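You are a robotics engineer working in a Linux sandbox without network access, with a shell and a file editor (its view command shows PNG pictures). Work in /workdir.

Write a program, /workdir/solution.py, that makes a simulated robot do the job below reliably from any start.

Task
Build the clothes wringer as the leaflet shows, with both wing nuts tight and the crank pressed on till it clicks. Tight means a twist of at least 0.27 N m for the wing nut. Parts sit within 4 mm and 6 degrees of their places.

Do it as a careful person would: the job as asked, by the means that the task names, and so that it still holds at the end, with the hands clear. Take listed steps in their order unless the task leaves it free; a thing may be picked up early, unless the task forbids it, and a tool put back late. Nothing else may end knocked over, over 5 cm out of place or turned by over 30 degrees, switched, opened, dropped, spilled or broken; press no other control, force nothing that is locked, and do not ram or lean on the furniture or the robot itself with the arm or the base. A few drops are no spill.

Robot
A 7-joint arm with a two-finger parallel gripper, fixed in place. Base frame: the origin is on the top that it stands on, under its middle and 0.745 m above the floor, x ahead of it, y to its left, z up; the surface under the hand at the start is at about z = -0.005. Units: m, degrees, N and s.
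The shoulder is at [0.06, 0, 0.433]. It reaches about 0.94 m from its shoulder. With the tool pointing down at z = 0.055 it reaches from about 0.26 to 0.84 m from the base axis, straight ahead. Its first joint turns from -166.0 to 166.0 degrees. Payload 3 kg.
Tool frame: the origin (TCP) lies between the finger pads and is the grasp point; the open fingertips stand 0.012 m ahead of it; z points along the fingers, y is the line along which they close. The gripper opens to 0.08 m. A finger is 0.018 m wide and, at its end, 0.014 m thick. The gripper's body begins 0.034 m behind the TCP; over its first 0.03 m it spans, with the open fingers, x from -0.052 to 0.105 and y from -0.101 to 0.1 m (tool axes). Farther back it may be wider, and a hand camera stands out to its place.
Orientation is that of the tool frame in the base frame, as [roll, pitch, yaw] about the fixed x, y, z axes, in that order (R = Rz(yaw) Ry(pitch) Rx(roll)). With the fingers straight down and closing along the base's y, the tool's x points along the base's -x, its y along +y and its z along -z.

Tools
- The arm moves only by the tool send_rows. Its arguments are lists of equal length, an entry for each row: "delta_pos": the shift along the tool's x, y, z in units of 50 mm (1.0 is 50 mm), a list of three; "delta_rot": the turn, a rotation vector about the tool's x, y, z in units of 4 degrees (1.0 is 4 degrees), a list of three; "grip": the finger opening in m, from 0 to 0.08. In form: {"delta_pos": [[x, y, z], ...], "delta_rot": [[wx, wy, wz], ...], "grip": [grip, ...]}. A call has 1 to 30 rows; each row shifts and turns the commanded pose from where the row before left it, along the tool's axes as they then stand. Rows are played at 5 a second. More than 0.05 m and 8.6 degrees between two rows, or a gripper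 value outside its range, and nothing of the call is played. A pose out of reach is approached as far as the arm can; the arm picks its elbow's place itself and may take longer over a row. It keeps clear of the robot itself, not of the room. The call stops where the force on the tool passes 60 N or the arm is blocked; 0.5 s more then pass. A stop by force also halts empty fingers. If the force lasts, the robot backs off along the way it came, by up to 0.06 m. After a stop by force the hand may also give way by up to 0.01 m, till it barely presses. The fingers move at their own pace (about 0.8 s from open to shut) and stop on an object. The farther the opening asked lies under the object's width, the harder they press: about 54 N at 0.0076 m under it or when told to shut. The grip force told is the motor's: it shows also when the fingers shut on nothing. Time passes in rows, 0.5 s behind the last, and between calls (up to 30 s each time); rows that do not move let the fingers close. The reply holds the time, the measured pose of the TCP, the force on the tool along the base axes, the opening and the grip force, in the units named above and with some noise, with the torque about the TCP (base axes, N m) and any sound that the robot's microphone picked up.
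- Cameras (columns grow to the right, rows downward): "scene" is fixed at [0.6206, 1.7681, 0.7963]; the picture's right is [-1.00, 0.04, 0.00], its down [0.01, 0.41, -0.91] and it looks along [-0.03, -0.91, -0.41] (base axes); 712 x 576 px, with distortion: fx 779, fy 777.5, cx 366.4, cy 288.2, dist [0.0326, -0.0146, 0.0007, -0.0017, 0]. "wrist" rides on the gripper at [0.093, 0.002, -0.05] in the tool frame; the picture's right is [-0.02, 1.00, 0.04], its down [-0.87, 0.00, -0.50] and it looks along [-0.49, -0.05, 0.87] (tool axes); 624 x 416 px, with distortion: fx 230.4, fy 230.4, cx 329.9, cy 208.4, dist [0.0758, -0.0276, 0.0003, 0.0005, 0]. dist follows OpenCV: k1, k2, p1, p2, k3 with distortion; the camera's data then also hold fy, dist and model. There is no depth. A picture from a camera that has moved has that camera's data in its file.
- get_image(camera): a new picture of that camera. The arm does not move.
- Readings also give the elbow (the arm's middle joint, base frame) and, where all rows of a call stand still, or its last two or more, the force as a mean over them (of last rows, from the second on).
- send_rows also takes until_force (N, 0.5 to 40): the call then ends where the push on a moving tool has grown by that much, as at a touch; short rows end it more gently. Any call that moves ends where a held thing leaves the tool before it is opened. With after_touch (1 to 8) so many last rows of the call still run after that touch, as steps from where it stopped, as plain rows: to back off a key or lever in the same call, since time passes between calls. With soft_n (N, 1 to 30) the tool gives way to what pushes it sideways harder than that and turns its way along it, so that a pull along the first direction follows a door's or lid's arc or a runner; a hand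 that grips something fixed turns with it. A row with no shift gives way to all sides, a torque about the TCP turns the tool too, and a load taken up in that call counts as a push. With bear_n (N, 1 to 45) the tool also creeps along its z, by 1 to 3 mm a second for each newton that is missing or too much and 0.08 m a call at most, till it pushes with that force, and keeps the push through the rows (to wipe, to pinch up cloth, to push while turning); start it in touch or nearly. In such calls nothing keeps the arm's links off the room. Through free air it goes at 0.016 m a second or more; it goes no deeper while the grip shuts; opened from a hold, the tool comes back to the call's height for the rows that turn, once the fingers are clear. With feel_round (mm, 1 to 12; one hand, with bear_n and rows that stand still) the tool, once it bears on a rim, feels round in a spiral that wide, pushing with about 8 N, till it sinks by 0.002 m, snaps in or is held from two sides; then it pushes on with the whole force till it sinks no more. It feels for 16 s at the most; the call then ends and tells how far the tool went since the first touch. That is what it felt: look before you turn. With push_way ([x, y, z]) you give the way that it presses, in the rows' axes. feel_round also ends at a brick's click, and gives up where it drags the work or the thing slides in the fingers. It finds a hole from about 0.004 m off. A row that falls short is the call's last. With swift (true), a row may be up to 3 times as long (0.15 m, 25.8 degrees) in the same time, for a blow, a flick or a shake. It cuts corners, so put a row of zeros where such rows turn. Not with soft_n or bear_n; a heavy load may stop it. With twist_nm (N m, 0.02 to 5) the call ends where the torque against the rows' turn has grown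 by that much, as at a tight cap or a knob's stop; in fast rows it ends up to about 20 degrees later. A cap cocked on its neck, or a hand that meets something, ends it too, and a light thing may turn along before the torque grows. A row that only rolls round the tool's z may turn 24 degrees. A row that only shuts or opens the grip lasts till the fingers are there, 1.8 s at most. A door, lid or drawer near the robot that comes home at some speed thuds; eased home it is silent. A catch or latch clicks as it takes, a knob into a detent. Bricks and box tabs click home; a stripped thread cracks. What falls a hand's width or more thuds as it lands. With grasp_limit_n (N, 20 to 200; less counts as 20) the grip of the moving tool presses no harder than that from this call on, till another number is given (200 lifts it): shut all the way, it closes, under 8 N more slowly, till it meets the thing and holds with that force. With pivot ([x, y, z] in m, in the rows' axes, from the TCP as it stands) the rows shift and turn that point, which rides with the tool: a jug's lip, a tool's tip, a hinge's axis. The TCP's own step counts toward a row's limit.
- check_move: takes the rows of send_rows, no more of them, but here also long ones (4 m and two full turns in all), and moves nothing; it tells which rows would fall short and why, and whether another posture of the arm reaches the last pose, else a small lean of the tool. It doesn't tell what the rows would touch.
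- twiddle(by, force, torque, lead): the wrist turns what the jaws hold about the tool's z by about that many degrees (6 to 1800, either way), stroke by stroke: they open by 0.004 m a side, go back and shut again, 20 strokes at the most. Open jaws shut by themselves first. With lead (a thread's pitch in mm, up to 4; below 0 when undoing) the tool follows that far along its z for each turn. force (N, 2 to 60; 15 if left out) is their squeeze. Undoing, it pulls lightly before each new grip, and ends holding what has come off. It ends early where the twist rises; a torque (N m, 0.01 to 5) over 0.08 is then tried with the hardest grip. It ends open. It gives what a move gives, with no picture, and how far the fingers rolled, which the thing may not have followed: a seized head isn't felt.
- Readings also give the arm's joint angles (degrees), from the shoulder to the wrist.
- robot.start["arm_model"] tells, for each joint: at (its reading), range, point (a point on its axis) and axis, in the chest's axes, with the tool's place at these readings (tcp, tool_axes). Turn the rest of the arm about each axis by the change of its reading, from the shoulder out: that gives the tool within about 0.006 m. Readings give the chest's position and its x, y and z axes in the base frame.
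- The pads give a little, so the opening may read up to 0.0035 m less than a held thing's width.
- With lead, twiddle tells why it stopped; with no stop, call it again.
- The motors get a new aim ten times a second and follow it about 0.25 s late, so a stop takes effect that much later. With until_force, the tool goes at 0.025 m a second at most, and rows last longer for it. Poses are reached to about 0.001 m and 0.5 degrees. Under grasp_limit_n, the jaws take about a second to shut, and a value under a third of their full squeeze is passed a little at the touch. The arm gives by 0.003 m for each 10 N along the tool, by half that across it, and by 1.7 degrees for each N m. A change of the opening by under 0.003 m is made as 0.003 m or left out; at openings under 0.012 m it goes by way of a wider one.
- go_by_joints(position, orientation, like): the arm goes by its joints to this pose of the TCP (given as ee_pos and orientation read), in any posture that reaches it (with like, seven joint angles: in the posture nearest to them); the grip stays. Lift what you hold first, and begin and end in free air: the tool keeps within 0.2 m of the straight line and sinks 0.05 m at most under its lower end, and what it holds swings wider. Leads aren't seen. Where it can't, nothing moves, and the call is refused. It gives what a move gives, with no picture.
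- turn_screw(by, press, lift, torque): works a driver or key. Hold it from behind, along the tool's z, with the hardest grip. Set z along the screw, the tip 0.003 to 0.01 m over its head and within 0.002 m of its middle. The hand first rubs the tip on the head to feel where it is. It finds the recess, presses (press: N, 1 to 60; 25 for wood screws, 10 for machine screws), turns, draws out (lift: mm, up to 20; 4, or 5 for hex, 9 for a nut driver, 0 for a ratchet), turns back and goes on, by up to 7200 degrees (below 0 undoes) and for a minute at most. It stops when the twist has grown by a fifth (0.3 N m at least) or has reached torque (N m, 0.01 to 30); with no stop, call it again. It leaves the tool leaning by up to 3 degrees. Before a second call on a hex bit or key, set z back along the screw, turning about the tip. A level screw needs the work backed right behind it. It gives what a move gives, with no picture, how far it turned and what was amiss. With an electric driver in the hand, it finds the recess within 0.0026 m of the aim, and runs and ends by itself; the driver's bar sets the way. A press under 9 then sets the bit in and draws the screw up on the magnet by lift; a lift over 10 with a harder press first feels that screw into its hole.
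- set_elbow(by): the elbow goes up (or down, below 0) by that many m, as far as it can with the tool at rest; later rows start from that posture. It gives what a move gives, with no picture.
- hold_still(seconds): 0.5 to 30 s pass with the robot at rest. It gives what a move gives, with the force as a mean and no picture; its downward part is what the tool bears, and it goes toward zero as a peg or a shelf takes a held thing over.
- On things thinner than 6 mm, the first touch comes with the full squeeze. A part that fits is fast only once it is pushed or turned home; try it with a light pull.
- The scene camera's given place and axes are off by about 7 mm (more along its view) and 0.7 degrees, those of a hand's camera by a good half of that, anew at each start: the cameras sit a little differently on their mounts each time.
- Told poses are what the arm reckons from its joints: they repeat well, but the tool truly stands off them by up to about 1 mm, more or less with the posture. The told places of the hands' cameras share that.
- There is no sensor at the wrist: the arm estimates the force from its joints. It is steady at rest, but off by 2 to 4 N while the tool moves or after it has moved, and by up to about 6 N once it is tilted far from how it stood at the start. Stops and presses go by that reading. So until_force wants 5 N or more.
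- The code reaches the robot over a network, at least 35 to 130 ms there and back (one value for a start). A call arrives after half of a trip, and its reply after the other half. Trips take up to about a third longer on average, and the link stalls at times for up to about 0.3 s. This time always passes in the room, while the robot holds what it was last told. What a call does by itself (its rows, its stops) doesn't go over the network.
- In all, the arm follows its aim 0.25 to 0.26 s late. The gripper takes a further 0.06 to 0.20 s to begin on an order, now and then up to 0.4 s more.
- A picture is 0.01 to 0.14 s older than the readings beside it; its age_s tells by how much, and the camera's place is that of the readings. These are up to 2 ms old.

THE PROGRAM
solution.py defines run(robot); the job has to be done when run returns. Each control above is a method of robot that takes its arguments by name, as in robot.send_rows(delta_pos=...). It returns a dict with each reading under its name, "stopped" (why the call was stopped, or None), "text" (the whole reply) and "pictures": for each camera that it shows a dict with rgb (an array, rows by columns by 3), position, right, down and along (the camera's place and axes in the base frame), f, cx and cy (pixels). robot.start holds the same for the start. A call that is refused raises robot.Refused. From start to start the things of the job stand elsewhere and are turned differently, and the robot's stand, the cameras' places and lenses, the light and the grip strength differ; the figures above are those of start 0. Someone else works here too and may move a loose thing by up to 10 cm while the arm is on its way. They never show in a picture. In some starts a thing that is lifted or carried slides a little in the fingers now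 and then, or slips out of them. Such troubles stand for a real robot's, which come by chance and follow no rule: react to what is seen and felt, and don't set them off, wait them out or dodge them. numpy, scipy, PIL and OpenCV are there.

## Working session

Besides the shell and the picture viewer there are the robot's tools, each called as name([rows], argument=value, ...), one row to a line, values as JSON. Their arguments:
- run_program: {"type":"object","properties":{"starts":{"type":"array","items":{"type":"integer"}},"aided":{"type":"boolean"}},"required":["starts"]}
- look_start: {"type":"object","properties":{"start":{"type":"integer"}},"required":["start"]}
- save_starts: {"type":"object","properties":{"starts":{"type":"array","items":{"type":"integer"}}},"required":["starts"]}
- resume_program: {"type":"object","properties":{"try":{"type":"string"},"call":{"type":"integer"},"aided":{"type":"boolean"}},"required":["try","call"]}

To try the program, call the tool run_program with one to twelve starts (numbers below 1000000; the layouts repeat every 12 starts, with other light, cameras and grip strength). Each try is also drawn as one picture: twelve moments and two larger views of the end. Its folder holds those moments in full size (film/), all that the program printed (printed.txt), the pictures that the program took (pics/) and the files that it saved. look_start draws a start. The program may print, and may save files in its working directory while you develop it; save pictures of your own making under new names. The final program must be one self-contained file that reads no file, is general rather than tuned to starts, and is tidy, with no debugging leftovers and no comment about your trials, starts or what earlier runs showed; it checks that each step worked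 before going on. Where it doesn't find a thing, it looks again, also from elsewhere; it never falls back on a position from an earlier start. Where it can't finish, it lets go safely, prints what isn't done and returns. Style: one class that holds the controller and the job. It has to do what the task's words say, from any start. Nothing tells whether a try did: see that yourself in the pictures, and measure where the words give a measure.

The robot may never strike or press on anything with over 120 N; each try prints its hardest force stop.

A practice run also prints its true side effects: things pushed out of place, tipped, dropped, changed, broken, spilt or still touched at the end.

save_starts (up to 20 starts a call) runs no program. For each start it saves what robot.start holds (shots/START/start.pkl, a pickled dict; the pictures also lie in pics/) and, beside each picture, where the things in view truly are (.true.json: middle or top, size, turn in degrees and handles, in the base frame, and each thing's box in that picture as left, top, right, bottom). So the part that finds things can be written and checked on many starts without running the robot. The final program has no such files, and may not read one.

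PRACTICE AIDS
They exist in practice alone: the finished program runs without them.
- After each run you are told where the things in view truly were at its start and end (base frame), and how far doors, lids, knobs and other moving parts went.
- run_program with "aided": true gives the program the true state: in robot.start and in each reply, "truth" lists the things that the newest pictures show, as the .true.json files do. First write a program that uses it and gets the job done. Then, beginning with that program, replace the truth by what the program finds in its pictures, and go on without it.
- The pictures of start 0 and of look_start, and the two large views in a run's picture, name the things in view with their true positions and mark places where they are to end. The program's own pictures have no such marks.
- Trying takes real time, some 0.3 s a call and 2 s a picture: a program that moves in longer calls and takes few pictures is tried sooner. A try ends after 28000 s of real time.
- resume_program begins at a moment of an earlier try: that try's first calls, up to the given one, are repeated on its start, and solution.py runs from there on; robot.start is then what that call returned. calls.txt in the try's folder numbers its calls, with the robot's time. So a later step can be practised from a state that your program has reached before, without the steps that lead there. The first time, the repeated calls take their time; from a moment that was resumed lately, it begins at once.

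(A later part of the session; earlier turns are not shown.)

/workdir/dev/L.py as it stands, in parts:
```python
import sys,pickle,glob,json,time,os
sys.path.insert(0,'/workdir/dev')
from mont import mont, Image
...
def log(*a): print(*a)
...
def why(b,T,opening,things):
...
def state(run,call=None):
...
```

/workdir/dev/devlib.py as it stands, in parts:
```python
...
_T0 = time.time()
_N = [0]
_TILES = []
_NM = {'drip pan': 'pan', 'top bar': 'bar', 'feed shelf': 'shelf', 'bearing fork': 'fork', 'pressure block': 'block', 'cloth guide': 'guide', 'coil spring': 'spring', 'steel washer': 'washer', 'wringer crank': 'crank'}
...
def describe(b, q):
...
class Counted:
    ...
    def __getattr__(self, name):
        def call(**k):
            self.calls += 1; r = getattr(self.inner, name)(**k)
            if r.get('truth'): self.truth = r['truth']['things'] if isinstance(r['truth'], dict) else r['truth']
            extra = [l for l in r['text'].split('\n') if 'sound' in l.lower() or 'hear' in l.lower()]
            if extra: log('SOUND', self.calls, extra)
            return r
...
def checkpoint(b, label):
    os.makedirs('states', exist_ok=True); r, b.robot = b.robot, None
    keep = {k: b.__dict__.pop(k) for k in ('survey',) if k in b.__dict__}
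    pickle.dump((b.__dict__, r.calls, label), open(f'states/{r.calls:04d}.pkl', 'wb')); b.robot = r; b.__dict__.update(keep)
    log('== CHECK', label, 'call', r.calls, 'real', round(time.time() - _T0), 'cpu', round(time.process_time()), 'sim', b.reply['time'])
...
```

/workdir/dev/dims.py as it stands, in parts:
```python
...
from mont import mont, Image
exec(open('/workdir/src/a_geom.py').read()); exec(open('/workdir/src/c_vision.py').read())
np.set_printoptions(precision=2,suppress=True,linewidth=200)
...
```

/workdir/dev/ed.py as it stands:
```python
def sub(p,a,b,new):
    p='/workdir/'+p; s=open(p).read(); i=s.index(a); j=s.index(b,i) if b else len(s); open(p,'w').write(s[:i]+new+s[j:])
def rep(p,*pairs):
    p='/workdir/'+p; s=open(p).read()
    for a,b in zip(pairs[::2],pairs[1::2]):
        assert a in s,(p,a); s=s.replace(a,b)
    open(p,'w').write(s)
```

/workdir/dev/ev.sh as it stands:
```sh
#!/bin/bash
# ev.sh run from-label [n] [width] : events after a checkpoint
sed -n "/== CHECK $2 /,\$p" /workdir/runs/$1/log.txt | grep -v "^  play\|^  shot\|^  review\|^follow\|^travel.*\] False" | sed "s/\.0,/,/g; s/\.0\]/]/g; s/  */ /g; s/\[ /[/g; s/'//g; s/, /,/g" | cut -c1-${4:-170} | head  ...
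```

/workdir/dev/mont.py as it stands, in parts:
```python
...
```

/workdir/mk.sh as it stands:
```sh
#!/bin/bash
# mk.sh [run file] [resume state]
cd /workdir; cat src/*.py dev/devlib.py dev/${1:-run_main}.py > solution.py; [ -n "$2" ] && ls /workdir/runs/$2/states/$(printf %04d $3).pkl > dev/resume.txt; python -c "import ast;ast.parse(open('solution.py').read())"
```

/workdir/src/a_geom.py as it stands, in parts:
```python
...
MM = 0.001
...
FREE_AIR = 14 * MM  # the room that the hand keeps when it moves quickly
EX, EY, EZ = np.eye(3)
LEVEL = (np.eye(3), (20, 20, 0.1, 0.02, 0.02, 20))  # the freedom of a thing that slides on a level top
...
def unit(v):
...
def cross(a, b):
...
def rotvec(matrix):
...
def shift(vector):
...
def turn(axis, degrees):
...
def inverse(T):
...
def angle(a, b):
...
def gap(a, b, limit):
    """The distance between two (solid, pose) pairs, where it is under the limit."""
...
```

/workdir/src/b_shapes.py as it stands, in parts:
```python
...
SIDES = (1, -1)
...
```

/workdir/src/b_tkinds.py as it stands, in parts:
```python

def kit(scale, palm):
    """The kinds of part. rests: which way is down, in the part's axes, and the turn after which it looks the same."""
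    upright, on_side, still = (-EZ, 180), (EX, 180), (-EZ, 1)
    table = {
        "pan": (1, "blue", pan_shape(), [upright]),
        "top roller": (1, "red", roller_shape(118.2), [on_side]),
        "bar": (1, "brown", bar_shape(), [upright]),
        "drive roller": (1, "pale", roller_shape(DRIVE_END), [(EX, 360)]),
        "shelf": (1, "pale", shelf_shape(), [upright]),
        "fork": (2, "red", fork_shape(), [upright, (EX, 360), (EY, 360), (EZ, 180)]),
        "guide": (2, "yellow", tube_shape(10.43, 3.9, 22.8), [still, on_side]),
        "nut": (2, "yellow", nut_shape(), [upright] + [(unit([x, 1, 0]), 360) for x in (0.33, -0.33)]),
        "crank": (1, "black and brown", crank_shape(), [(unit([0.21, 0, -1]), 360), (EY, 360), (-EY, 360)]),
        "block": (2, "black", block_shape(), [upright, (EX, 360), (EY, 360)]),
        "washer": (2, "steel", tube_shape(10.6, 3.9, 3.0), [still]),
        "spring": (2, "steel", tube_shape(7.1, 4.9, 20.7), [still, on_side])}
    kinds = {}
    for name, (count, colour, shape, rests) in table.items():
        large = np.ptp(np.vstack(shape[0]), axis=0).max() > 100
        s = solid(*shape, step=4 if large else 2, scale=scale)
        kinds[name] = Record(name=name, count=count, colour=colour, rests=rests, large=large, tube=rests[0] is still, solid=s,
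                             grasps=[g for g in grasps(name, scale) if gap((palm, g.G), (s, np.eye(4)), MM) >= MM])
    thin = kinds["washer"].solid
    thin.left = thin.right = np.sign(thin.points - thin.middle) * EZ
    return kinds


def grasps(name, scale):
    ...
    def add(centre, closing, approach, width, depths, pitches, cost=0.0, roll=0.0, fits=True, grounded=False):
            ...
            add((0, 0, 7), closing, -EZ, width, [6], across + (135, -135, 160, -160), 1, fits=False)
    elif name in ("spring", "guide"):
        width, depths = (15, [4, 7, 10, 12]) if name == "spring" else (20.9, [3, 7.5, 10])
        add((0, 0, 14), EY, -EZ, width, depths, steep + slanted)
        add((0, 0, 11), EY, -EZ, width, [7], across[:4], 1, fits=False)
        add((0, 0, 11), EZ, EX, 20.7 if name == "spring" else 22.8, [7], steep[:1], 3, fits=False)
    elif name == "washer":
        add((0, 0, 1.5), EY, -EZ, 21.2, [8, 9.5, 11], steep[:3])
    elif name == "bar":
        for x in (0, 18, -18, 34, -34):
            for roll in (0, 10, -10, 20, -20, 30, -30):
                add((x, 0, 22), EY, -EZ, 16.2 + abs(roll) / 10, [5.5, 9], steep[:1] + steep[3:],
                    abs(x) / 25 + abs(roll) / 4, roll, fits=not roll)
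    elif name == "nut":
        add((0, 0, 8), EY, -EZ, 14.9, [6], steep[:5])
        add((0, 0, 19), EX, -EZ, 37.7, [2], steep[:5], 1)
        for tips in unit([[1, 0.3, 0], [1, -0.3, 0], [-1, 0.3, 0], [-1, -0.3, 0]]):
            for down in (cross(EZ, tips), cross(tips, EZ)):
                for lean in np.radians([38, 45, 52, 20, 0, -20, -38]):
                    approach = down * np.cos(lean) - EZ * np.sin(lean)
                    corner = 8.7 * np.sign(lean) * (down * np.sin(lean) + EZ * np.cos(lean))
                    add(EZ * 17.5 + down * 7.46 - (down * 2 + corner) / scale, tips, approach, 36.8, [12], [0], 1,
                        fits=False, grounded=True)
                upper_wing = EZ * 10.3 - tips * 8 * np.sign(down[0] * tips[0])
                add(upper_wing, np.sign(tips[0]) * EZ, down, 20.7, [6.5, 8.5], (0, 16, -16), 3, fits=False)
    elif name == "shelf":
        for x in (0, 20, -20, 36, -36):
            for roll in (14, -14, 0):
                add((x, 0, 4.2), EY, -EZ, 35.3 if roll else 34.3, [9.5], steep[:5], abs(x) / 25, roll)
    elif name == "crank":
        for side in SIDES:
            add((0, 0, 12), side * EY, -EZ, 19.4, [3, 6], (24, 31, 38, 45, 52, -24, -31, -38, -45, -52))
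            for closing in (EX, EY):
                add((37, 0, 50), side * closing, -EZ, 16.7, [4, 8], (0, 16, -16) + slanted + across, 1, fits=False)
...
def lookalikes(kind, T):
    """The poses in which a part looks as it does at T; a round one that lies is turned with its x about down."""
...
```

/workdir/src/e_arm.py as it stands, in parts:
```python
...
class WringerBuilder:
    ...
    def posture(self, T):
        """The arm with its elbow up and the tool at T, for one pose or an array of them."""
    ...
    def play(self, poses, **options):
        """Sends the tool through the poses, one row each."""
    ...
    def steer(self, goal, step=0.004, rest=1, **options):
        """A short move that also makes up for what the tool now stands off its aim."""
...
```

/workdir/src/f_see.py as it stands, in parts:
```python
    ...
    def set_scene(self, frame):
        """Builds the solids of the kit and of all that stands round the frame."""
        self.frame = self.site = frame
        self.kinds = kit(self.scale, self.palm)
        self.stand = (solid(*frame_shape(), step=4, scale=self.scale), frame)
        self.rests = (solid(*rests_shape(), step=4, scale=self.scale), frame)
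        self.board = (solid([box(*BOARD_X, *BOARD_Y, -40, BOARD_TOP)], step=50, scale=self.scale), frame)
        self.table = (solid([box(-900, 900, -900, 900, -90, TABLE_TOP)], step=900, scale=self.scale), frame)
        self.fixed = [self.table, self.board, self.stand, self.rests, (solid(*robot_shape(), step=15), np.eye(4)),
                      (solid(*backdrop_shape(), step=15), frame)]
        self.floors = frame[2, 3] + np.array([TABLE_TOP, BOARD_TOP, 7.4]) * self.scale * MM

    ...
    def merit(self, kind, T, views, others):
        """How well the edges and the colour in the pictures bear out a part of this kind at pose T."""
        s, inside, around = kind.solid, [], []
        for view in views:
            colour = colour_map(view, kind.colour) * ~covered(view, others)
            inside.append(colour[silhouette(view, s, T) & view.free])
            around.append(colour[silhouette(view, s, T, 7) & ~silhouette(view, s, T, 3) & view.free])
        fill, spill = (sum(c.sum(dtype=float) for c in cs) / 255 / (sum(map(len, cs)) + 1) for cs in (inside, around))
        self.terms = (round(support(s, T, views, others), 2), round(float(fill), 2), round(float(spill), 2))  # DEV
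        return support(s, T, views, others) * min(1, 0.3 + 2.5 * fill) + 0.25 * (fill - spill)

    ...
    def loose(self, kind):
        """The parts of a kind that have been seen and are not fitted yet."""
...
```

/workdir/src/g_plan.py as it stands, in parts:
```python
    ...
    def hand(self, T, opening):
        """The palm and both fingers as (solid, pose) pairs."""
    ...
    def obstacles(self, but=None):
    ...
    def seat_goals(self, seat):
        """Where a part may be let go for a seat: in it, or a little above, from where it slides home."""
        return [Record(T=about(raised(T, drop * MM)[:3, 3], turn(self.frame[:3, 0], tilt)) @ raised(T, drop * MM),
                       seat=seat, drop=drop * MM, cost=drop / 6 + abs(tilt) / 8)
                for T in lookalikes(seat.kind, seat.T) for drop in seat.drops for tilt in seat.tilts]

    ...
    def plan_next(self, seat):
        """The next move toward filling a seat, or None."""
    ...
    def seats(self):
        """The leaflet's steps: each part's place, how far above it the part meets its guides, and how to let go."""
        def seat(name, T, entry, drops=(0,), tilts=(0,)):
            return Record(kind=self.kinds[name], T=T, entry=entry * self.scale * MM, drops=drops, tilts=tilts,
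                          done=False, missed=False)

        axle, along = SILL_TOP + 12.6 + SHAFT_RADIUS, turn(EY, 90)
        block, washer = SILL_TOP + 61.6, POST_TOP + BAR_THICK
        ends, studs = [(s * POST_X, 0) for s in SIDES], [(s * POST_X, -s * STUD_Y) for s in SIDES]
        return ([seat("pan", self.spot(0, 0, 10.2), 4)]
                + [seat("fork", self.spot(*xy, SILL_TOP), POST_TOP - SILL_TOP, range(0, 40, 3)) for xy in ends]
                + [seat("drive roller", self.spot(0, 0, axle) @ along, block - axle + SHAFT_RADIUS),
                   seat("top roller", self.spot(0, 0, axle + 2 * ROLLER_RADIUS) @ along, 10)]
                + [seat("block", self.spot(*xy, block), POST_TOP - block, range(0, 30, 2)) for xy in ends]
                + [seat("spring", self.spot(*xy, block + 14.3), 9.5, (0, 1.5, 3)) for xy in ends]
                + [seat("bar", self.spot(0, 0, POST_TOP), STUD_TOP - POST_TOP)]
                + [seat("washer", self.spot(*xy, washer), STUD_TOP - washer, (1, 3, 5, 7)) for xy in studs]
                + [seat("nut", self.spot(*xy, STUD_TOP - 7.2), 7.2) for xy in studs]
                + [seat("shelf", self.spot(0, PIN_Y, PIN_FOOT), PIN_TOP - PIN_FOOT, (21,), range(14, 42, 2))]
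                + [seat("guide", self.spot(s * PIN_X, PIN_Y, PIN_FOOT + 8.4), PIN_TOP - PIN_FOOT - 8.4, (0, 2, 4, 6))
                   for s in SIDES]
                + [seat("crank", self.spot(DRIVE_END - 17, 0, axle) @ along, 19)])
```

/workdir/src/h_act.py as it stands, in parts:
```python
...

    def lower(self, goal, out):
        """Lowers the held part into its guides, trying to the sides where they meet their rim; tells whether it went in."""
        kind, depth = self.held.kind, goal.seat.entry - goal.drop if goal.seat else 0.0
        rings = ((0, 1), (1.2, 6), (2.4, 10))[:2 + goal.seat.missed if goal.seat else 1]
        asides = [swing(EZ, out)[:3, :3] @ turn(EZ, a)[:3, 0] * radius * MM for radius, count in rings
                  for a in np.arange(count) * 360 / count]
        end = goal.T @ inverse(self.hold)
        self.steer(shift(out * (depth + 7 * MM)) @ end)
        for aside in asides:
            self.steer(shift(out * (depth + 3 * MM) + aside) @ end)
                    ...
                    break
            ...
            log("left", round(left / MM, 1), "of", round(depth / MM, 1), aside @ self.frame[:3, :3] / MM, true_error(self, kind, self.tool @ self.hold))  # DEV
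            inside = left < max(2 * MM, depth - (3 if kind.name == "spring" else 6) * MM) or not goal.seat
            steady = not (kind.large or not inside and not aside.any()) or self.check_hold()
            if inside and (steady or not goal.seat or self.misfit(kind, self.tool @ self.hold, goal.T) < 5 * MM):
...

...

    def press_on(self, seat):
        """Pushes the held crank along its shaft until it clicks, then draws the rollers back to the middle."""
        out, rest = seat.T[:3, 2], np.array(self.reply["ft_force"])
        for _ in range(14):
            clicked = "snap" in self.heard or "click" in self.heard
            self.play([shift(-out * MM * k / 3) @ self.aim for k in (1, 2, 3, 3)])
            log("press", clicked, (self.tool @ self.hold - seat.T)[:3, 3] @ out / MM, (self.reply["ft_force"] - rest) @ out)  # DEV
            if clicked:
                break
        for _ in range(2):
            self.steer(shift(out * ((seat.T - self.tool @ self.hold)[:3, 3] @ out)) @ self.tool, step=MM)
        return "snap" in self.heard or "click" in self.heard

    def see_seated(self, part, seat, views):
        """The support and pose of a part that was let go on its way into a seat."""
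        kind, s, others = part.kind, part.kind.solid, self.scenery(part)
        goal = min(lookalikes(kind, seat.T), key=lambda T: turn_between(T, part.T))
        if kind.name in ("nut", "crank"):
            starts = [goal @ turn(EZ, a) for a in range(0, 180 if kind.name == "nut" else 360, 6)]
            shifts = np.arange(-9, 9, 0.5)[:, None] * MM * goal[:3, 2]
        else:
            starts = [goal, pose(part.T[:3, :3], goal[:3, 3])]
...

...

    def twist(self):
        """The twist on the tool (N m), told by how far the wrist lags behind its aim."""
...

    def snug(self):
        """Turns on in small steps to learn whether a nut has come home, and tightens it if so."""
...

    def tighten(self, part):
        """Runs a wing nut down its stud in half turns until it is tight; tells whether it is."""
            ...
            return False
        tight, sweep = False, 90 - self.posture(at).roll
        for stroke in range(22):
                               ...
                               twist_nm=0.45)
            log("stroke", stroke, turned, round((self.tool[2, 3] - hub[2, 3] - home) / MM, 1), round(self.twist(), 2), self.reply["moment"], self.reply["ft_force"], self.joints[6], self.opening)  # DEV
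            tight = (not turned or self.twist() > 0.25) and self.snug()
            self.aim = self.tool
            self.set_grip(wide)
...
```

View /workdir/v/a.png

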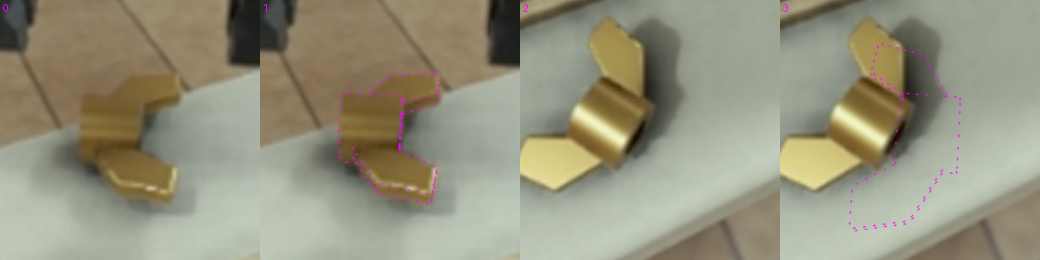

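```bash
cd /workdir && cat > /tmp/e.py <<'EOF'
import sys; sys.path.insert(0,'/workdir/dev')
from ed import *
rep('src/b_tkinds.py', 'for x in (0.33, -0.33)]', 'for x in (0, 0.33, -0.33)]',
 'def kit(scale, palm):', 'def kit(scale, hand):',
 '''        kinds[name] = Record(name=name, count=count, colour=colour, rests=rests, large=large, tube=rests[0] is still, solid=s,
                             grasps=[g for g in grasps(name, scale) if gap((palm, g.G), (s, np.eye(4)), MM) >= MM])
''', '''        clear = [grasp for grasp in grasps(name, scale)
                 if all(gap(piece, (s, np.eye(4)), MM) > 0.8 * MM for piece in hand(grasp.G, grasp.width + 12 * MM))]
        kinds[name] = Record(name=name, count=count, colour=colour, rests=rests, large=large, tube=rests[0] is still,
                             solid=s, grasps=clear)
''')
sub('src/b_tkinds.py', '    elif name == "bar":', '    elif name == "shelf":', '''    elif name == "bar":
        for x in (0, 18, -18, 34, -34):
            add((x, 0, 22), EY, -EZ, 16.2, [6.5, 9], steep, abs(x) / 25)
            for roll in (10, -10):
                add((x, 0, 22), EY, -EZ, 17.2, [9, 11], steep[:5], 2.5 + abs(x) / 25, roll, fits=False)
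        for x in (0, 60, -60):
            add((x, 0, 6), EY, -EZ, 55.2, [8, 10.5, 12.5], steep + slanted[:4], 2 + abs(x) / 25, fits=False)
    elif name == "nut":
        add((0, 0, 8), EY, -EZ, 14.9, [6], steep[:5])
        add((0, 0, 19), EX, -EZ, 37.7, [2], steep[:5], 1)
        for tips in unit([[x, y, 0] for x in SIDES for y in (0, 0.3, -0.3)]):
            for down in (cross(EZ, tips), cross(tips, EZ)):
                for lean in np.radians([38, 45, 52, 20, 0, -20, -38]):
                    approach = down * np.cos(lean) - EZ * np.sin(lean)
                    corner = 8.7 * np.sign(lean) * (down * np.sin(lean) + EZ * np.cos(lean))
                    add(EZ * 17.5 + down * 7.46 - (down * 2 + corner) / scale, tips, approach, 37.7 - 3 * abs(tips[1]),
                        [12], [0], 1, fits=False, grounded=True)
''')
rep('src/f_see.py', 'kit(self.scale, self.palm)', 'kit(self.scale, self.hand)',
    'min(1, 0.3 + 2.5 * fill)', 'min(1, (0.7 if kind.large else 0.3) + 2.5 * fill)')
rep('src/g_plan.py', 'range(14, 42, 2)', 'range(14, 30, 2)',
 '''                       seat=seat, drop=drop * MM, cost=drop / 6 + abs(tilt) / 8)''', '''                       seat=seat, drop=drop * MM, tilt=tilt, cost=drop / 6 + tilt / 8)''')
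rep('src/h_act.py', '''            inside = left < max(2 * MM, depth - (3 if kind.name == "spring" else 6) * MM) or not goal.seat
''', '''            inside = not goal.seat or left < max(2 * MM, depth - self.bite(goal))
''', '''    def lower(self, goal, out):''', '''    def bite(self, goal):
        """How far past the rim of its guides a part has to sink to be surely in them; a tilted one binds early."""
        return MM / np.tan(np.radians(goal.tilt)) if goal.tilt else 3 * MM if goal.seat.kind.name == "spring" else 6 * MM

    def lower(self, goal, out):''')
sub('src/h_act.py', '    def twist(self):', '    def tighten(', '''    def snug(self, idle):
        """Turns on in small steps to learn whether a nut has come home, and tightens it if so.

        The torque readings are coarse, so the last few are averaged and their mean on the free thread is taken off.
        """
        twists = []
        for _ in range(40):
            self.play([self.aim @ turn(EZ, 1.5)] * 3)
            twists.append(self.reply["moment"][2] - np.mean(idle))
            log("snug", round((np.degrees(rotvec(inverse(self.tool) @ self.aim)[2])) / 1.7, 2), round(twists[-1], 2), self.joints[6], self.opening)  # DEV
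            if len(twists) > 1 and min(twists[-2:]) > 1.5 * TIGHT or sum(twists[-4:]) / 4 > TIGHT:
                return True
            if len(twists) > 9 and np.mean(twists[-6:]) < TIGHT / 5:
                break
        return False

''')
rep('src/h_act.py', 'tight, sweep = False, 90 - self.posture(at).roll', 'tight, sweep, idle = False, 90 - self.posture(at).roll, [0.05] * 4',
 'round(self.twist(), 2), self.reply["moment"], self.reply["ft_force"]', '0, self.reply["moment"], self.reply["ft_force"]',
 '''            tight = (not turned or self.twist() > 0.25) and self.snug()
''', '''            if turned and self.reply["moment"][2] < 0.35:
                idle.append(self.reply["moment"][2])
            else:
                tight = self.snug(idle)
''')
rep('src/a_geom.py', 'EX, EY, EZ = np.eye(3)', 'TIGHT = 0.52  # the twist that a wing nut gets (N m), well over the 0.27 asked for\nEX, EY, EZ = np.eye(3)')
rep('dev/devlib.py', '''            self.calls += 1; r =''', '''            if self.calls - _LAST[0] > _LAST[1]: _LAST[0] = 10**9; raise RuntimeError('step cap')
            self.calls += 1; r =''', '_N = [0]', '_N = [0]\n_LAST = [10**9, 0]', "    os.makedirs('states', exist_ok=True); r, b.robot = b.robot, None\n", "    os.makedirs('states', exist_ok=True); r, b.robot = b.robot, None; _LAST[:] = r.calls, 280 if label in (12, 13) else 150\n")
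EOF
python /tmp/e.py; cat > /tmp/t.py <<'EOF'
import sys; sys.path.insert(0,'/workdir/dev')
from L import *
exec(open('/workdir/dev/devlib.py').read().split('def describe')[1].join(['def describe','']).split('def show')[0])
for run,c,n in (('023_start0',213,9),('023_start2',262,9),('023_start9',202,9),('023_start5',196,9),('023_start5',345,13),('023_start2',488,13),('023_start9',426,13),('023_start2',676,14)):
    b=state(run,c); t=time.process_time(); q=b.plan_next(b.steps[n]); print(run,n,round(time.process_time()-t,1),q and describe(b,q))
EOF
python /tmp/t.py; bash dev/ev.sh 023_start9 17 30 170 | grep -v wider; bash dev/ev.sh 023_start5 17 40 170| grep -v "wider\|^hold\|^left"
```

```text
023_start0 9 0.2 None
023_start2 9 0.1 moves 2 cost 19.6 at [-425.74  -37.63   -2.13] up [ 0.   -0.24  0.97] l16 h90 > l19 h179 drop 0 w17 G[37.38 -1.84 32.64] 
023_start9 9 0.2 moves 2 cost 18.5 at [-435.21  -41.75   -0.66] up [ 0.08 -0.    1.  ] l11 h322 > l13 h2 drop 0 w18 G[35.94  1.55 31.22] 
023_start5 9 0.0 moves 1 cost 6.0 at [-347.34  -24.5     7.68] up [ 0.   -0.01  1.  ] l8 h279 > l8 h0 drop 0 w16 G[-0.9  0.  28.1] 
023_start5 13 1.1 moves 3 cost 28.2 at [ 225.9  -258.22   -2.06] up [ 0.    1.   -0.02] l21 h152 > l20 h262 drop 0 w37 G[ 0.    8.91 13.16] 
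023_start2 13 1.4 moves 1 cost 1.1 at [ 265.47 -180.62    6.95] up [ 0.31 -0.95 -0.  ] l0 h357 > l0 h177 drop 0 w36 G[-1.06 -5.61  9.95] PINCH
023_start9 13 0.6 moves 2 cost 22.3 at [330.04 -54.33   6.96] up [ 0.31 -0.95 -0.  ] l20 h284 > l53 h316 drop 0 w38 G[ 2.48 -8.28 13.78] 
023_start2 14 0.8 moves 1 cost 13.5 at [ 154.41 -178.33    8.14] up [-0.    0.03  1.  ] l12 h180 > l36 h180 drop 21 w36 G[20.2   2.3  13.46] 
== CHECK 17 call 967 real 2726 cpu 115 sim 1701.3
plan crank moves 2 cost 15.3 at [159.6 -112.2 -0.8] up [-0. 0. 1.] l0 h1 > l12 h3 drop 0 w17 G[37.7 0. 55. ] 
inspect crank merit 0.73 (0.55,0.9,0.21) moved [-0.3 0.4 -0.3] 0.7 TRUE[-0.6 -0. 0.2] tilt 0
took crank width 17.0 17.3 [-0.1 0.2 -0.4] 46.8
hold crank 1.2 [0.9 0.5 -0.1] [-0.3 -0.2 0.2] 0.44 [0.48,0.49,0.5,0.51,0.5,0.49] TRUE[0.3 -0.8 0.3] tilt 12 TRUE[-0.7 -0.6 0.7] tilt 12
left -0.3 of 0.0 [0. 0. 0.] TRUE[0.1 0. 0. ] tilt 13
plan crank moves 1 cost 8.6 at [261.2 -103.1 1.5] up [-0.2 0. 1. ] l12 h3 > l66 h360 drop 0 w20 G[-1.2 0. 15. ] 
inspect crank merit 0.79 (0.58,0.94,0.11) moved [0.4 -0.6 -0.1] 0.4 TRUE[-0.7 -0.1 0.1] tilt 12
took crank width 19.8 19.6 [-0. 0.3 0.2] 46.9
hold crank 0.4 [0.2 -0. -0.2] [-0. -0. -0.2] 0.38 [0.38,0.39,0.39,0.36,0.34,0.35] TRUE[-0.1 -0.5 0.6] tilt 90 TRUE[-0. -0.4 0.9] tilt 90
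SOUND 998 [heard: snap]
left 1.5 of 19.4 [0. 0. 0.] TRUE[-0.6 -0.8 1. ] tilt 90
press True 0.3228 -0.0521
seen crank 1 [0.42,0.42,0.27] [0.6 0.2 0.5] 0.9 merit 0.34 seat TRUE[-0.8 -0.6 0.7] tilt 90
== CHECK 18 call 1004 real 2799 cpu 118 sim 1757.6
== CHECK 17 call 585 real 1950 cpu 92 sim 1144.7
plan crank moves 2 cost 20.8 at [95.5 -105.1 8.8] up [-0. 1. -0.] l30 h113 > l61 h239 drop 0 w16 G[36.4 6.9 53.2] 
inspect crank merit 0.73 (0.53,0.94,0.13) moved [0.8 -0.3 0.2] 0.5 TRUE[-0.5 -0.3 0.5] tilt 90
took crank width 16.4 15.2 [0.2 -0.4 0.3] 49.8
plan crank moves 1 cost 10.5 at [294.3 -132.8 1.4] up [-0.2 0. 1. ] l40 h322 > l38 h180 drop 0 w19 G[-4.7 0. 15.5] 
inspect crank merit 0.65 (0.5,0.98,0.35) moved [0.6 0.4 -0.1] 1.6 TRUE[-0.3 -0.7 0. ] tilt 12
took crank width 19.1 18.6 [-0.1 0.7 0.6] 49.7
press False 12.1989 0.2808
press False 11.2043 -0.0838
press False 9.8619 0.5513
press False 9.0928 1.0228
press False 8.3791 0.541
press False 7.0985 -0.3584
press False 5.7393 1.1245
press False 5.3748 1.0795
press False 4.2398 0.7433
press False 3.0995 1.765
press False 1.7404 1.4725
press False 0.8927 2.0509
press False 0.5022 2.641
SOUND 635 [heard: snap]
press False -1.4844 2.1514
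seen crank 1 [0.44,0.43,0.44] [0.7 0.1 0.5] 3.3 merit 0.53 seat TRUE[-0.6 0.9 0.3] tilt 90
== CHECK 18 call 646 real 2099 cpu 96 sim 1253.3
```

```bash
cd /workdir && grep -B9 -m1 "^press" runs/023_start5/log.txt | cut -c1-230; cat > /tmp/t.py <<'EOF'
import sys; sys.path.insert(0,'/workdir/dev')
from L import *
b=state('023_start0',213); p=b.loose(b.kinds['bar'])[0]; th=b.obstacles(p); print(p.T[:3,3],p.T[:3,0],p.T[:3,2],len(p.kind.grasps),b.wrist_back)
R=[]
for g in p.kind.grasps:
    for T in lookalikes(p.kind,p.T):
        H=T@g.G; a=b.posture(H); R.append((float(a.spare),g,H))
R.sort(key=lambda r:-r[0]); seen=set()
for sp,g,H in R:
    key=(round(g.width,3),round(angle(H[:3,2],-EZ)),np.sign(H[2,0]))
    if key in seen or len(seen)>22: continue
    seen.add(key); print(round(sp/MM),key,g.G[:3,3]/MM,why(b,H,g.width+.006,th))
EOF
python /tmp/t.py
```

```text
  play 6 {'until_force': 10} at [167.3  -0.8  63.2] err [ 0.9 -0.1  1.2] 0.25 [-1.2, 0.0, 1.8] open 0.0186 q [97.0, 62.0, -45.0, 139.0, 32.0, 10.0, 83.0] 
  shot 107 call 617 real 2004 cpu 94 sim 1209.8
hold crank 1.5 [ 0.  -0.   0.7] [-0.7  1.3  0.8] 0.22 [0.41, 0.41, 0.37, 0.41, 0.39, 0.34] TRUE[0.5 0.1 1.1] tilt 90 TRUE[ 0.5 -0.3  1.3] tilt 90
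  play 3  at [160.4   0.7  62.4] err [ 0.3 -0.5  1.1] 0.19 [-2.1, 0.0, 0.4] open 0.0186 q [95.0, 62.0, -45.0, 139.0, 33.0, 8.0, 82.0] 
  play 3  at [157.1  -0.8  61.9] err [0.5 0.5 0.5] 0.24 [-1.0, 0.7, 1.9] open 0.0186 q [95.0, 62.0, -45.0, 139.0, 32.0, 8.0, 82.0] 
  play 11 {'until_force': 7} at [151.8  -0.3  61.8] err [-10.5  15.   -0.2] 0.36 [-0.9, -1.1, 0.6] open 0.0186 q [94.0, 62.0, -45.0, 139.0, 32.0, 8.0, 82.0] stopped in row 5: the force on the tool changed by as much as was asked; 
  play 10 {'until_force': 9} at [147.2  -0.9  62.2] err [-7.7 11.2 -0.3] 0.26 [0.5, -0.2, 1.8] open 0.0186 q [93.0, 62.0, -45.0, 139.0, 32.0, 7.0, 81.0] stopped in row 5: the force on the tool changed by as much as was asked; the 
left 12.5 of 18.7 [0. 0. 0.] TRUE[-0.3  0.8  1. ] tilt 91
  play 4  at [146.9   0.   62.2] err [-1.1  0.   0. ] 0.1 [0.3, 0.0, 1.7] open 0.0186 q [93.0, 62.0, -45.0, 139.0, 32.0, 7.0, 81.0] 
press False 12.1989 0.2808
[ 0.87 -0.18  0.  ] [0.72 0.69 0.03] [ 0.09 -0.14  0.99] 250 0.20706996
-2 (np.float64(0.055), 47, np.float64(1.0)) [68.95  0.   14.85] arm(b29,s-2),P:back-1.0,F:table-1.8
-2 (np.float64(0.055), 47, np.float64(-1.0)) [-68.95   0.    14.85] arm(b29,s-2),P:table-26.6,P:back-1.0
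-3 (np.float64(0.017), 18, np.float64(1.0)) [37.1  -1.84 32.45] arm(b49,s-3)
-3 (np.float64(0.017), 18, np.float64(-1.0)) [-37.1    1.84  32.45] arm(b49,s-3)
-4 (np.float64(0.055), 40, np.float64(1.0)) [67.81  0.   15.86] arm(b35,s-4),F:table-1.0
-4 (np.float64(0.055), 40, np.float64(-1.0)) [-67.81   0.    15.86] arm(b35,s-4),P:table-12.9,F:table-1.0
-8 (np.float64(0.055), 34, np.float64(1.0)) [66.55  0.   16.73] arm(b42,s-8),F:table-0.1
-8 (np.float64(0.055), 34, np.float64(-1.0)) [-66.55   0.    16.73] arm(b42,s-8),P:table1.0,F:table-0.1
-13 (np.float64(0.017), 10, np.float64(1.0)) [35.59 -1.89 32.77] arm(b56,s-13)
-13 (np.float64(0.017), 10, np.float64(-1.0)) [-35.59   1.89  32.77] arm(b56,s-13)
-14 (np.float64(0.055), 27, np.float64(1.0)) [65.2   0.   17.43] arm(b49,s-14)
-14 (np.float64(0.055), 27, np.float64(-1.0)) [-65.2    0.    17.43] arm(b49,s-14)
-16 (np.float64(0.016), 34, np.float64(1.0)) [38.7   0.   29.76] arm(b42,s-16)
-16 (np.float64(0.016), 34, np.float64(-1.0)) [-38.7    0.    29.76] arm(b42,s-16)
-22 (np.float64(0.055), 20, np.float64(1.0)) [63.56  0.   18.03] arm(b56,s-22)
-22 (np.float64(0.055), 20, np.float64(-1.0)) [-63.56   0.    18.03] arm(b56,s-22)
-22 (np.float64(0.016), 27, np.float64(1.0)) [37.72  0.   30.26] arm(b49,s-22)
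-22 (np.float64(0.016), 27, np.float64(-1.0)) [-37.72   0.    30.26] arm(b49,s-22)
-25 (np.float64(0.017), 2, np.float64(1.0)) [34.06 -1.91 32.87] arm(b61,s-25)
-25 (np.float64(0.017), 2, np.float64(-1.0)) [-34.06   1.91  32.87] arm(b61,s-25)
-31 (np.float64(0.016), 20, np.float64(1.0)) [36.54  0.   30.69] arm(b56,s-31)
-31 (np.float64(0.016), 20, np.float64(-1.0)) [-36.54   0.    30.69] arm(b56,s-31)
-32 (np.float64(0.055), 13, np.float64(1.0)) [61.85  0.   18.39] arm(b63,s-32)
```

```bash
cd /workdir && cat > /tmp/e.py <<'EOF'
import sys; sys.path.insert(0,'/workdir/dev')
from ed import *
rep('src/b_tkinds.py', '17.2, [9, 11], steep[:5], 2.5', '17.2, [9, 11, 13], steep, 2.5',
 '''        for x in (0, 60, -60):
            add((x, 0, 6), EY, -EZ, 55.2, [8, 10.5, 12.5], steep + slanted[:4], 2 + abs(x) / 25, fits=False)''',
 '''        for x in (0, 62, -62, 82, -82, 102, -102):
            add((x, 0, 6), EY, -EZ, 55.2, [9, 13], steep[:1] + steep[3:] + slanted[:4], 2 + abs(x) / 25, fits=False)''')
sub('src/h_act.py', '    def press_on(self, seat):', '    def see_seated(', '''    def press_on(self, seat):
        """Pushes the held crank along its shaft until it clicks, then draws the rollers back to the middle."""
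        def short():
            return (self.tool @ self.hold - seat.T)[:3, 3] @ out

        def clicked():
            return "snap" in self.heard or "click" in self.heard

        out, pushes = seat.T[:3, 2], []
        while self.held and len(pushes) < 30 and short() > -8 * MM and not (pushes and pushes[-1] - min(pushes) > 14):
            last, stride = clicked(), out * max(MM, short() / 2)
            self.play([shift(-stride * k / 4) @ self.aim for k in (1, 2, 3, 4, 4, 4)])
            pushes.append(self.reply["ft_force"] @ out)
            log("press", last, short() / MM, pushes[-1])  # DEV
            if last:
                break
        for _ in range(2):
            self.steer(shift(-out * short()) @ self.tool, step=MM)
        return clicked()

''')
EOF
python /tmp/e.py; python /tmp/t.py | head -14; cat > /tmp/t2.py <<'EOF'
import sys; sys.path.insert(0,'/workdir/dev')
from L import *
exec(open('/workdir/dev/devlib.py').read().split('def describe')[1].join(['def describe','']).split('def show')[0])
for run,c,n in (('023_start0',213,9),('023_start2',262,9),('023_start9',202,9)):
    b=state(run,c); t=time.process_time(); q=b.plan_next(b.steps[n]); print(run,n,round(time.process_time()-t,1),q and describe(b,q))
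t=time.process_time(); b.set_scene(b.frame); print(time.process_time()-t)
EOF
python /tmp/t2.py; for k in 2 9; do bash dev/ev.sh 023_start$k 9 24 200 | sed '/CHECK 10/,$d' | grep -v wider | sed 's/\[0\.[0-9,.]*\] TRUE/ TRUE/'; done
```

```text
[ 0.87 -0.18  0.  ] [0.72 0.69 0.03] [ 0.09 -0.14  0.99] 380 0.20706996
10 (np.float64(0.055), 47, np.float64(1.0)) [111.38   0.    15.2 ] P:back-30.2,F:table-2.6,F:board0.2
10 (np.float64(0.055), 47, np.float64(-1.0)) [-111.38    0.     15.2 ] P:table-27.4,P:back-30.2,F:board0.2
9 (np.float64(0.017), 33, np.float64(1.0)) [40.76 -1.93 33.02] OK
9 (np.float64(0.017), 33, np.float64(-1.0)) [-40.76   1.93  33.02] OK
9 (np.float64(0.055), 40, np.float64(1.0)) [110.2    0.    16.26] P:back-9.3,F:table-1.7
9 (np.float64(0.055), 40, np.float64(-1.0)) [-110.2     0.     16.26] P:table-13.6,P:back-9.3,F:table-1.7
6 (np.float64(0.055), 34, np.float64(1.0)) [108.89   0.    17.15] F:table-0.8
6 (np.float64(0.055), 34, np.float64(-1.0)) [-108.89    0.     17.15] P:table0.3,P:back-4.6,F:table-0.8
5 (np.float64(0.017), 26, np.float64(1.0)) [39.35 -2.06 33.74] arm(b37,s5)
5 (np.float64(0.017), 26, np.float64(-1.0)) [-39.35   2.06  33.74] arm(b37,s5)
1 (np.float64(0.055), 27, np.float64(1.0)) [107.48   0.    17.89] arm(b47,s1),F:table0.2
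1 (np.float64(0.055), 27, np.float64(-1.0)) [-107.48    0.     17.89] arm(b47,s1),P:back-3.1,F:table0.2
-2 (np.float64(0.017), 18, np.float64(1.0)) [37.65 -2.17 34.35] arm(b49,s-2)
023_start0 9 0.2 moves 2 cost 20.0 at [-421.92 -129.72   -3.14] up [0.03 0.16 0.99] l33 h279 > l32 h358 drop 0 w17 G[-40.76   1.93  33.02] 
023_start2 9 0.2 moves 2 cost 19.1 at [-425.74  -37.63   -2.13] up [ 0.   -0.24  0.97] l24 h89 > l26 h179 drop 0 w17 G[22.66 -1.74 32.12] 
023_start9 9 0.2 moves 2 cost 18.5 at [-435.21  -41.75   -0.66] up [ 0.08 -0.    1.  ] l11 h322 > l13 h2 drop 0 w18 G[35.94  1.55 31.22] 
0.4353780140000003
== CHECK 9 call 262 real 726 cpu 75 sim 511.4
plan bar moves 2 cost 19.0 at [-425.7 -37.6 -2.1] up [0. -0.2 1. ] l24 h89 > l26 h179 drop 0 w17 G[20.4 -0.9 27.2] 
inspect bar merit 0.83 (0.63,0.81,0.01) moved [1.2 0.2 -0.6] 0.8 TRUE[-0.3 0.8 0.5] tilt 14
took bar width 17.4 17.1 [-0.3 -0.1 1.6] 41.1
hold bar 8.5 [1.4 3.7 -1.8] [-8.5 -0.2 -4. ] 0.26  TRUE[0.6 2.6 -2.4] tilt 10 TRUE[1.1 1.7 0.2] tilt 10
SLID
REPLAN True True False
hold bar 1.4 [-1.3 -0. -0.4] [0.3 0.1 0.1] 0.51  TRUE[1.2 1.2 0.3] tilt 1 TRUE[-0.2 1.2 0.1] tilt 1
left 1.2 of 0.0 [0. 0. 0.] TRUE[1. 0.8 0.4] tilt 0
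hold bar 1.1 [-1. -0.1 -0.4] [0.3 -0. 0.1] 0.52  TRUE[1.4 0.9 0.2] tilt 0 TRUE[0.3 1. 0.2] tilt 0
plan bar moves 1 cost 5.2 at [-262.7 -60.6 -0.5] up [0. 0. 1.] l0 h357 > l0 h0 drop 0 w16 G[0. 0. 27.7] 
inspect bar merit 0.87 (0.65,0.88,0.0) moved [1. -0.6 0.2] 0.1 TRUE[-0.4 1. -0.6] tilt 0
took bar width 16.4 17.1 [-0.3 -0.1 0. ] 41.1
hold bar 1.2 [0.3 -0. 0.3] [-0.4 -0.3 -0.1] 0.49  TRUE[-0.4 0.5 -0.6] tilt 0 TRUE[-0.8 0.4 -0.8] tilt 0
left 0.4 of 28.2 [0. 0. 0.] TRUE[-0.1 0.5 -0.2] tilt 0
hold bar 0.6 [0. 0. 0.3] [-0.5 0. -0.1] 0.47  TRUE[-0.3 0.4 -0.2] tilt 0 TRUE[-0.3 0.3 -0.5] tilt 0
seen bar 1 [0.58,0.58,0.58] [-0.8 -0.1 0.3] 0.3 merit 0.45 seat TRUE[0.2 0.9 -0.5] tilt 0
== CHECK 9 call 202 real 611 cpu 65 sim 422.4
plan bar moves 2 cost 18.8 at [-435.2 -41.7 -0.7] up [0.1 -0. 1. ] l15 h322 > l19 h1 drop 0 w18 G[20.8 1.5 31. ] 
inspect bar merit 0.77 (0.61,0.79,0.14) moved [0.4 -1.3 1. ] 0.4 TRUE[-0.6 0.7 1.1] tilt 4
took bar width 17.5 17.3 [-0.2 -0.5 2.8] 46.9
hold bar 13.6 [1. -3. -2.2] [8.7 3.1 2.6] 0.29  TRUE[-0.7 0.7 -1.9] tilt 9 TRUE[-0.3 0.5 0.8] tilt 9
SLID
REPLAN True True False
DROPPED bar 0.0 0.0173
SEEK bar 4 [(np.float64(0.86),array([-103.3,-182.5,-0. ]))]
plan bar moves 1 cost 5.1 at [-103.3 -182.5 -0. ] up [0. 0. 1.] l0 h1 > l0 h360 drop 0 w17 G[0. 0. 27.9] 
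inspect bar merit 0.84 (0.62,0.87,0.01) moved [0.1 0.2 -0.3] 0.5 TRUE[0.4 0.5 0.7] tilt 0
took bar width 16.5 17.0 [-0.4 -0. 0.7] 47.0
hold bar 3.9 [0.4 -0.1 3.7] [0.2 0. -0.1] 0.2  TRUE[0.1 0.5 4.6] tilt 0 TRUE[-0.3 0.5 0.9] tilt 0
SLID
REPLAN True True False
hold bar 0.2 [0.1 0.1 -0. ] [0.1 0. -0. ] 0.5  TRUE[-1. 0. 0.3] tilt 0 TRUE[-1.1 0.2 0.4] tilt 0
left -0.1 of 0.0 [0. 0. 0.] TRUE[-0.7 0.3 0.5] tilt 0
hold bar 0.3 [0.1 0. -0.1] [0.3 -0. 0. ] 0.51  TRUE[-0.4 0.2 0.9] tilt 0 TRUE[-0.5 0.3 1. ] tilt 0
plan bar moves 1 cost 5.1 at [-103.3 -182.7 -0.4] up [0. -0. 1.] l0 h1 > l0 h360 drop 0 w17 G[0. 0. 27.9] 
inspect bar merit 0.85 (0.63,0.86,0.01) moved [-0.9 1.1 -0. ] 0.0 TRUE[0.4 0.3 0.7] tilt 0
took bar width 16.5 17.3 [-0.1 0.2 -0.2] 47.3
hold bar 1.5 [1.4 0. 0.4] [0.2 -0.1 0. ] 0.46  TRUE[1.1 0.2 1.6] tilt 0 TRUE[-0.3 0.3 1.2] tilt 0
left 0.1 of 28.5 [0. 0. 0.] TRUE[0.9 0.5 1.2] tilt 0
hold bar 1.2 [0.1 0.2 -0.1] [0.1 0.4 0.2] 0.44  TRUE[0.9 0.2 1.7] tilt 0 TRUE[0.9 0.5 1.8] tilt 0
```

```bash
cd /workdir && ./mk.sh run_main && cat > dev/ov.sh <<'EOF'
#!/bin/bash
# ov.sh RUNNUMBER : one line of events per start
for d in $(ls -d /workdir/runs/$1_start* | sort -V); do echo -n "${d##*_start}: "; grep -E "CHECK|LOST|SLID|DROP|FAILED|MOVED|NOT SEATED|REPLAN|NO PLAN|NO WAY|missing \['|EXAMINE|TIGHT F|PINCH|Error|crack|Refused" $d/log.txt | sed 's/== CHECK \([0-9]*\) call \([0-9]*\) real \([0-9]*\).*/[\1@\2]/; s/^plan \([a-z]*\).*PINCH/pinch-\1/; s/DROPPED \([a-z]*\).*/DROP-\1/; s/REPLAN \(.\)[a-z]* \(.\)[a-z]* \(.\).*/R\1\2\3/; s/TAKE FAILED/TF/' | tr '\n' ' ' | python -c "
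import sys,re
t=sys.stdin.read()
print(re.sub(r'\[\d+@\d+\] (?=\[\d)','',t)[:${2:-700}])"; done
EOF
```

```text
(no output)
```

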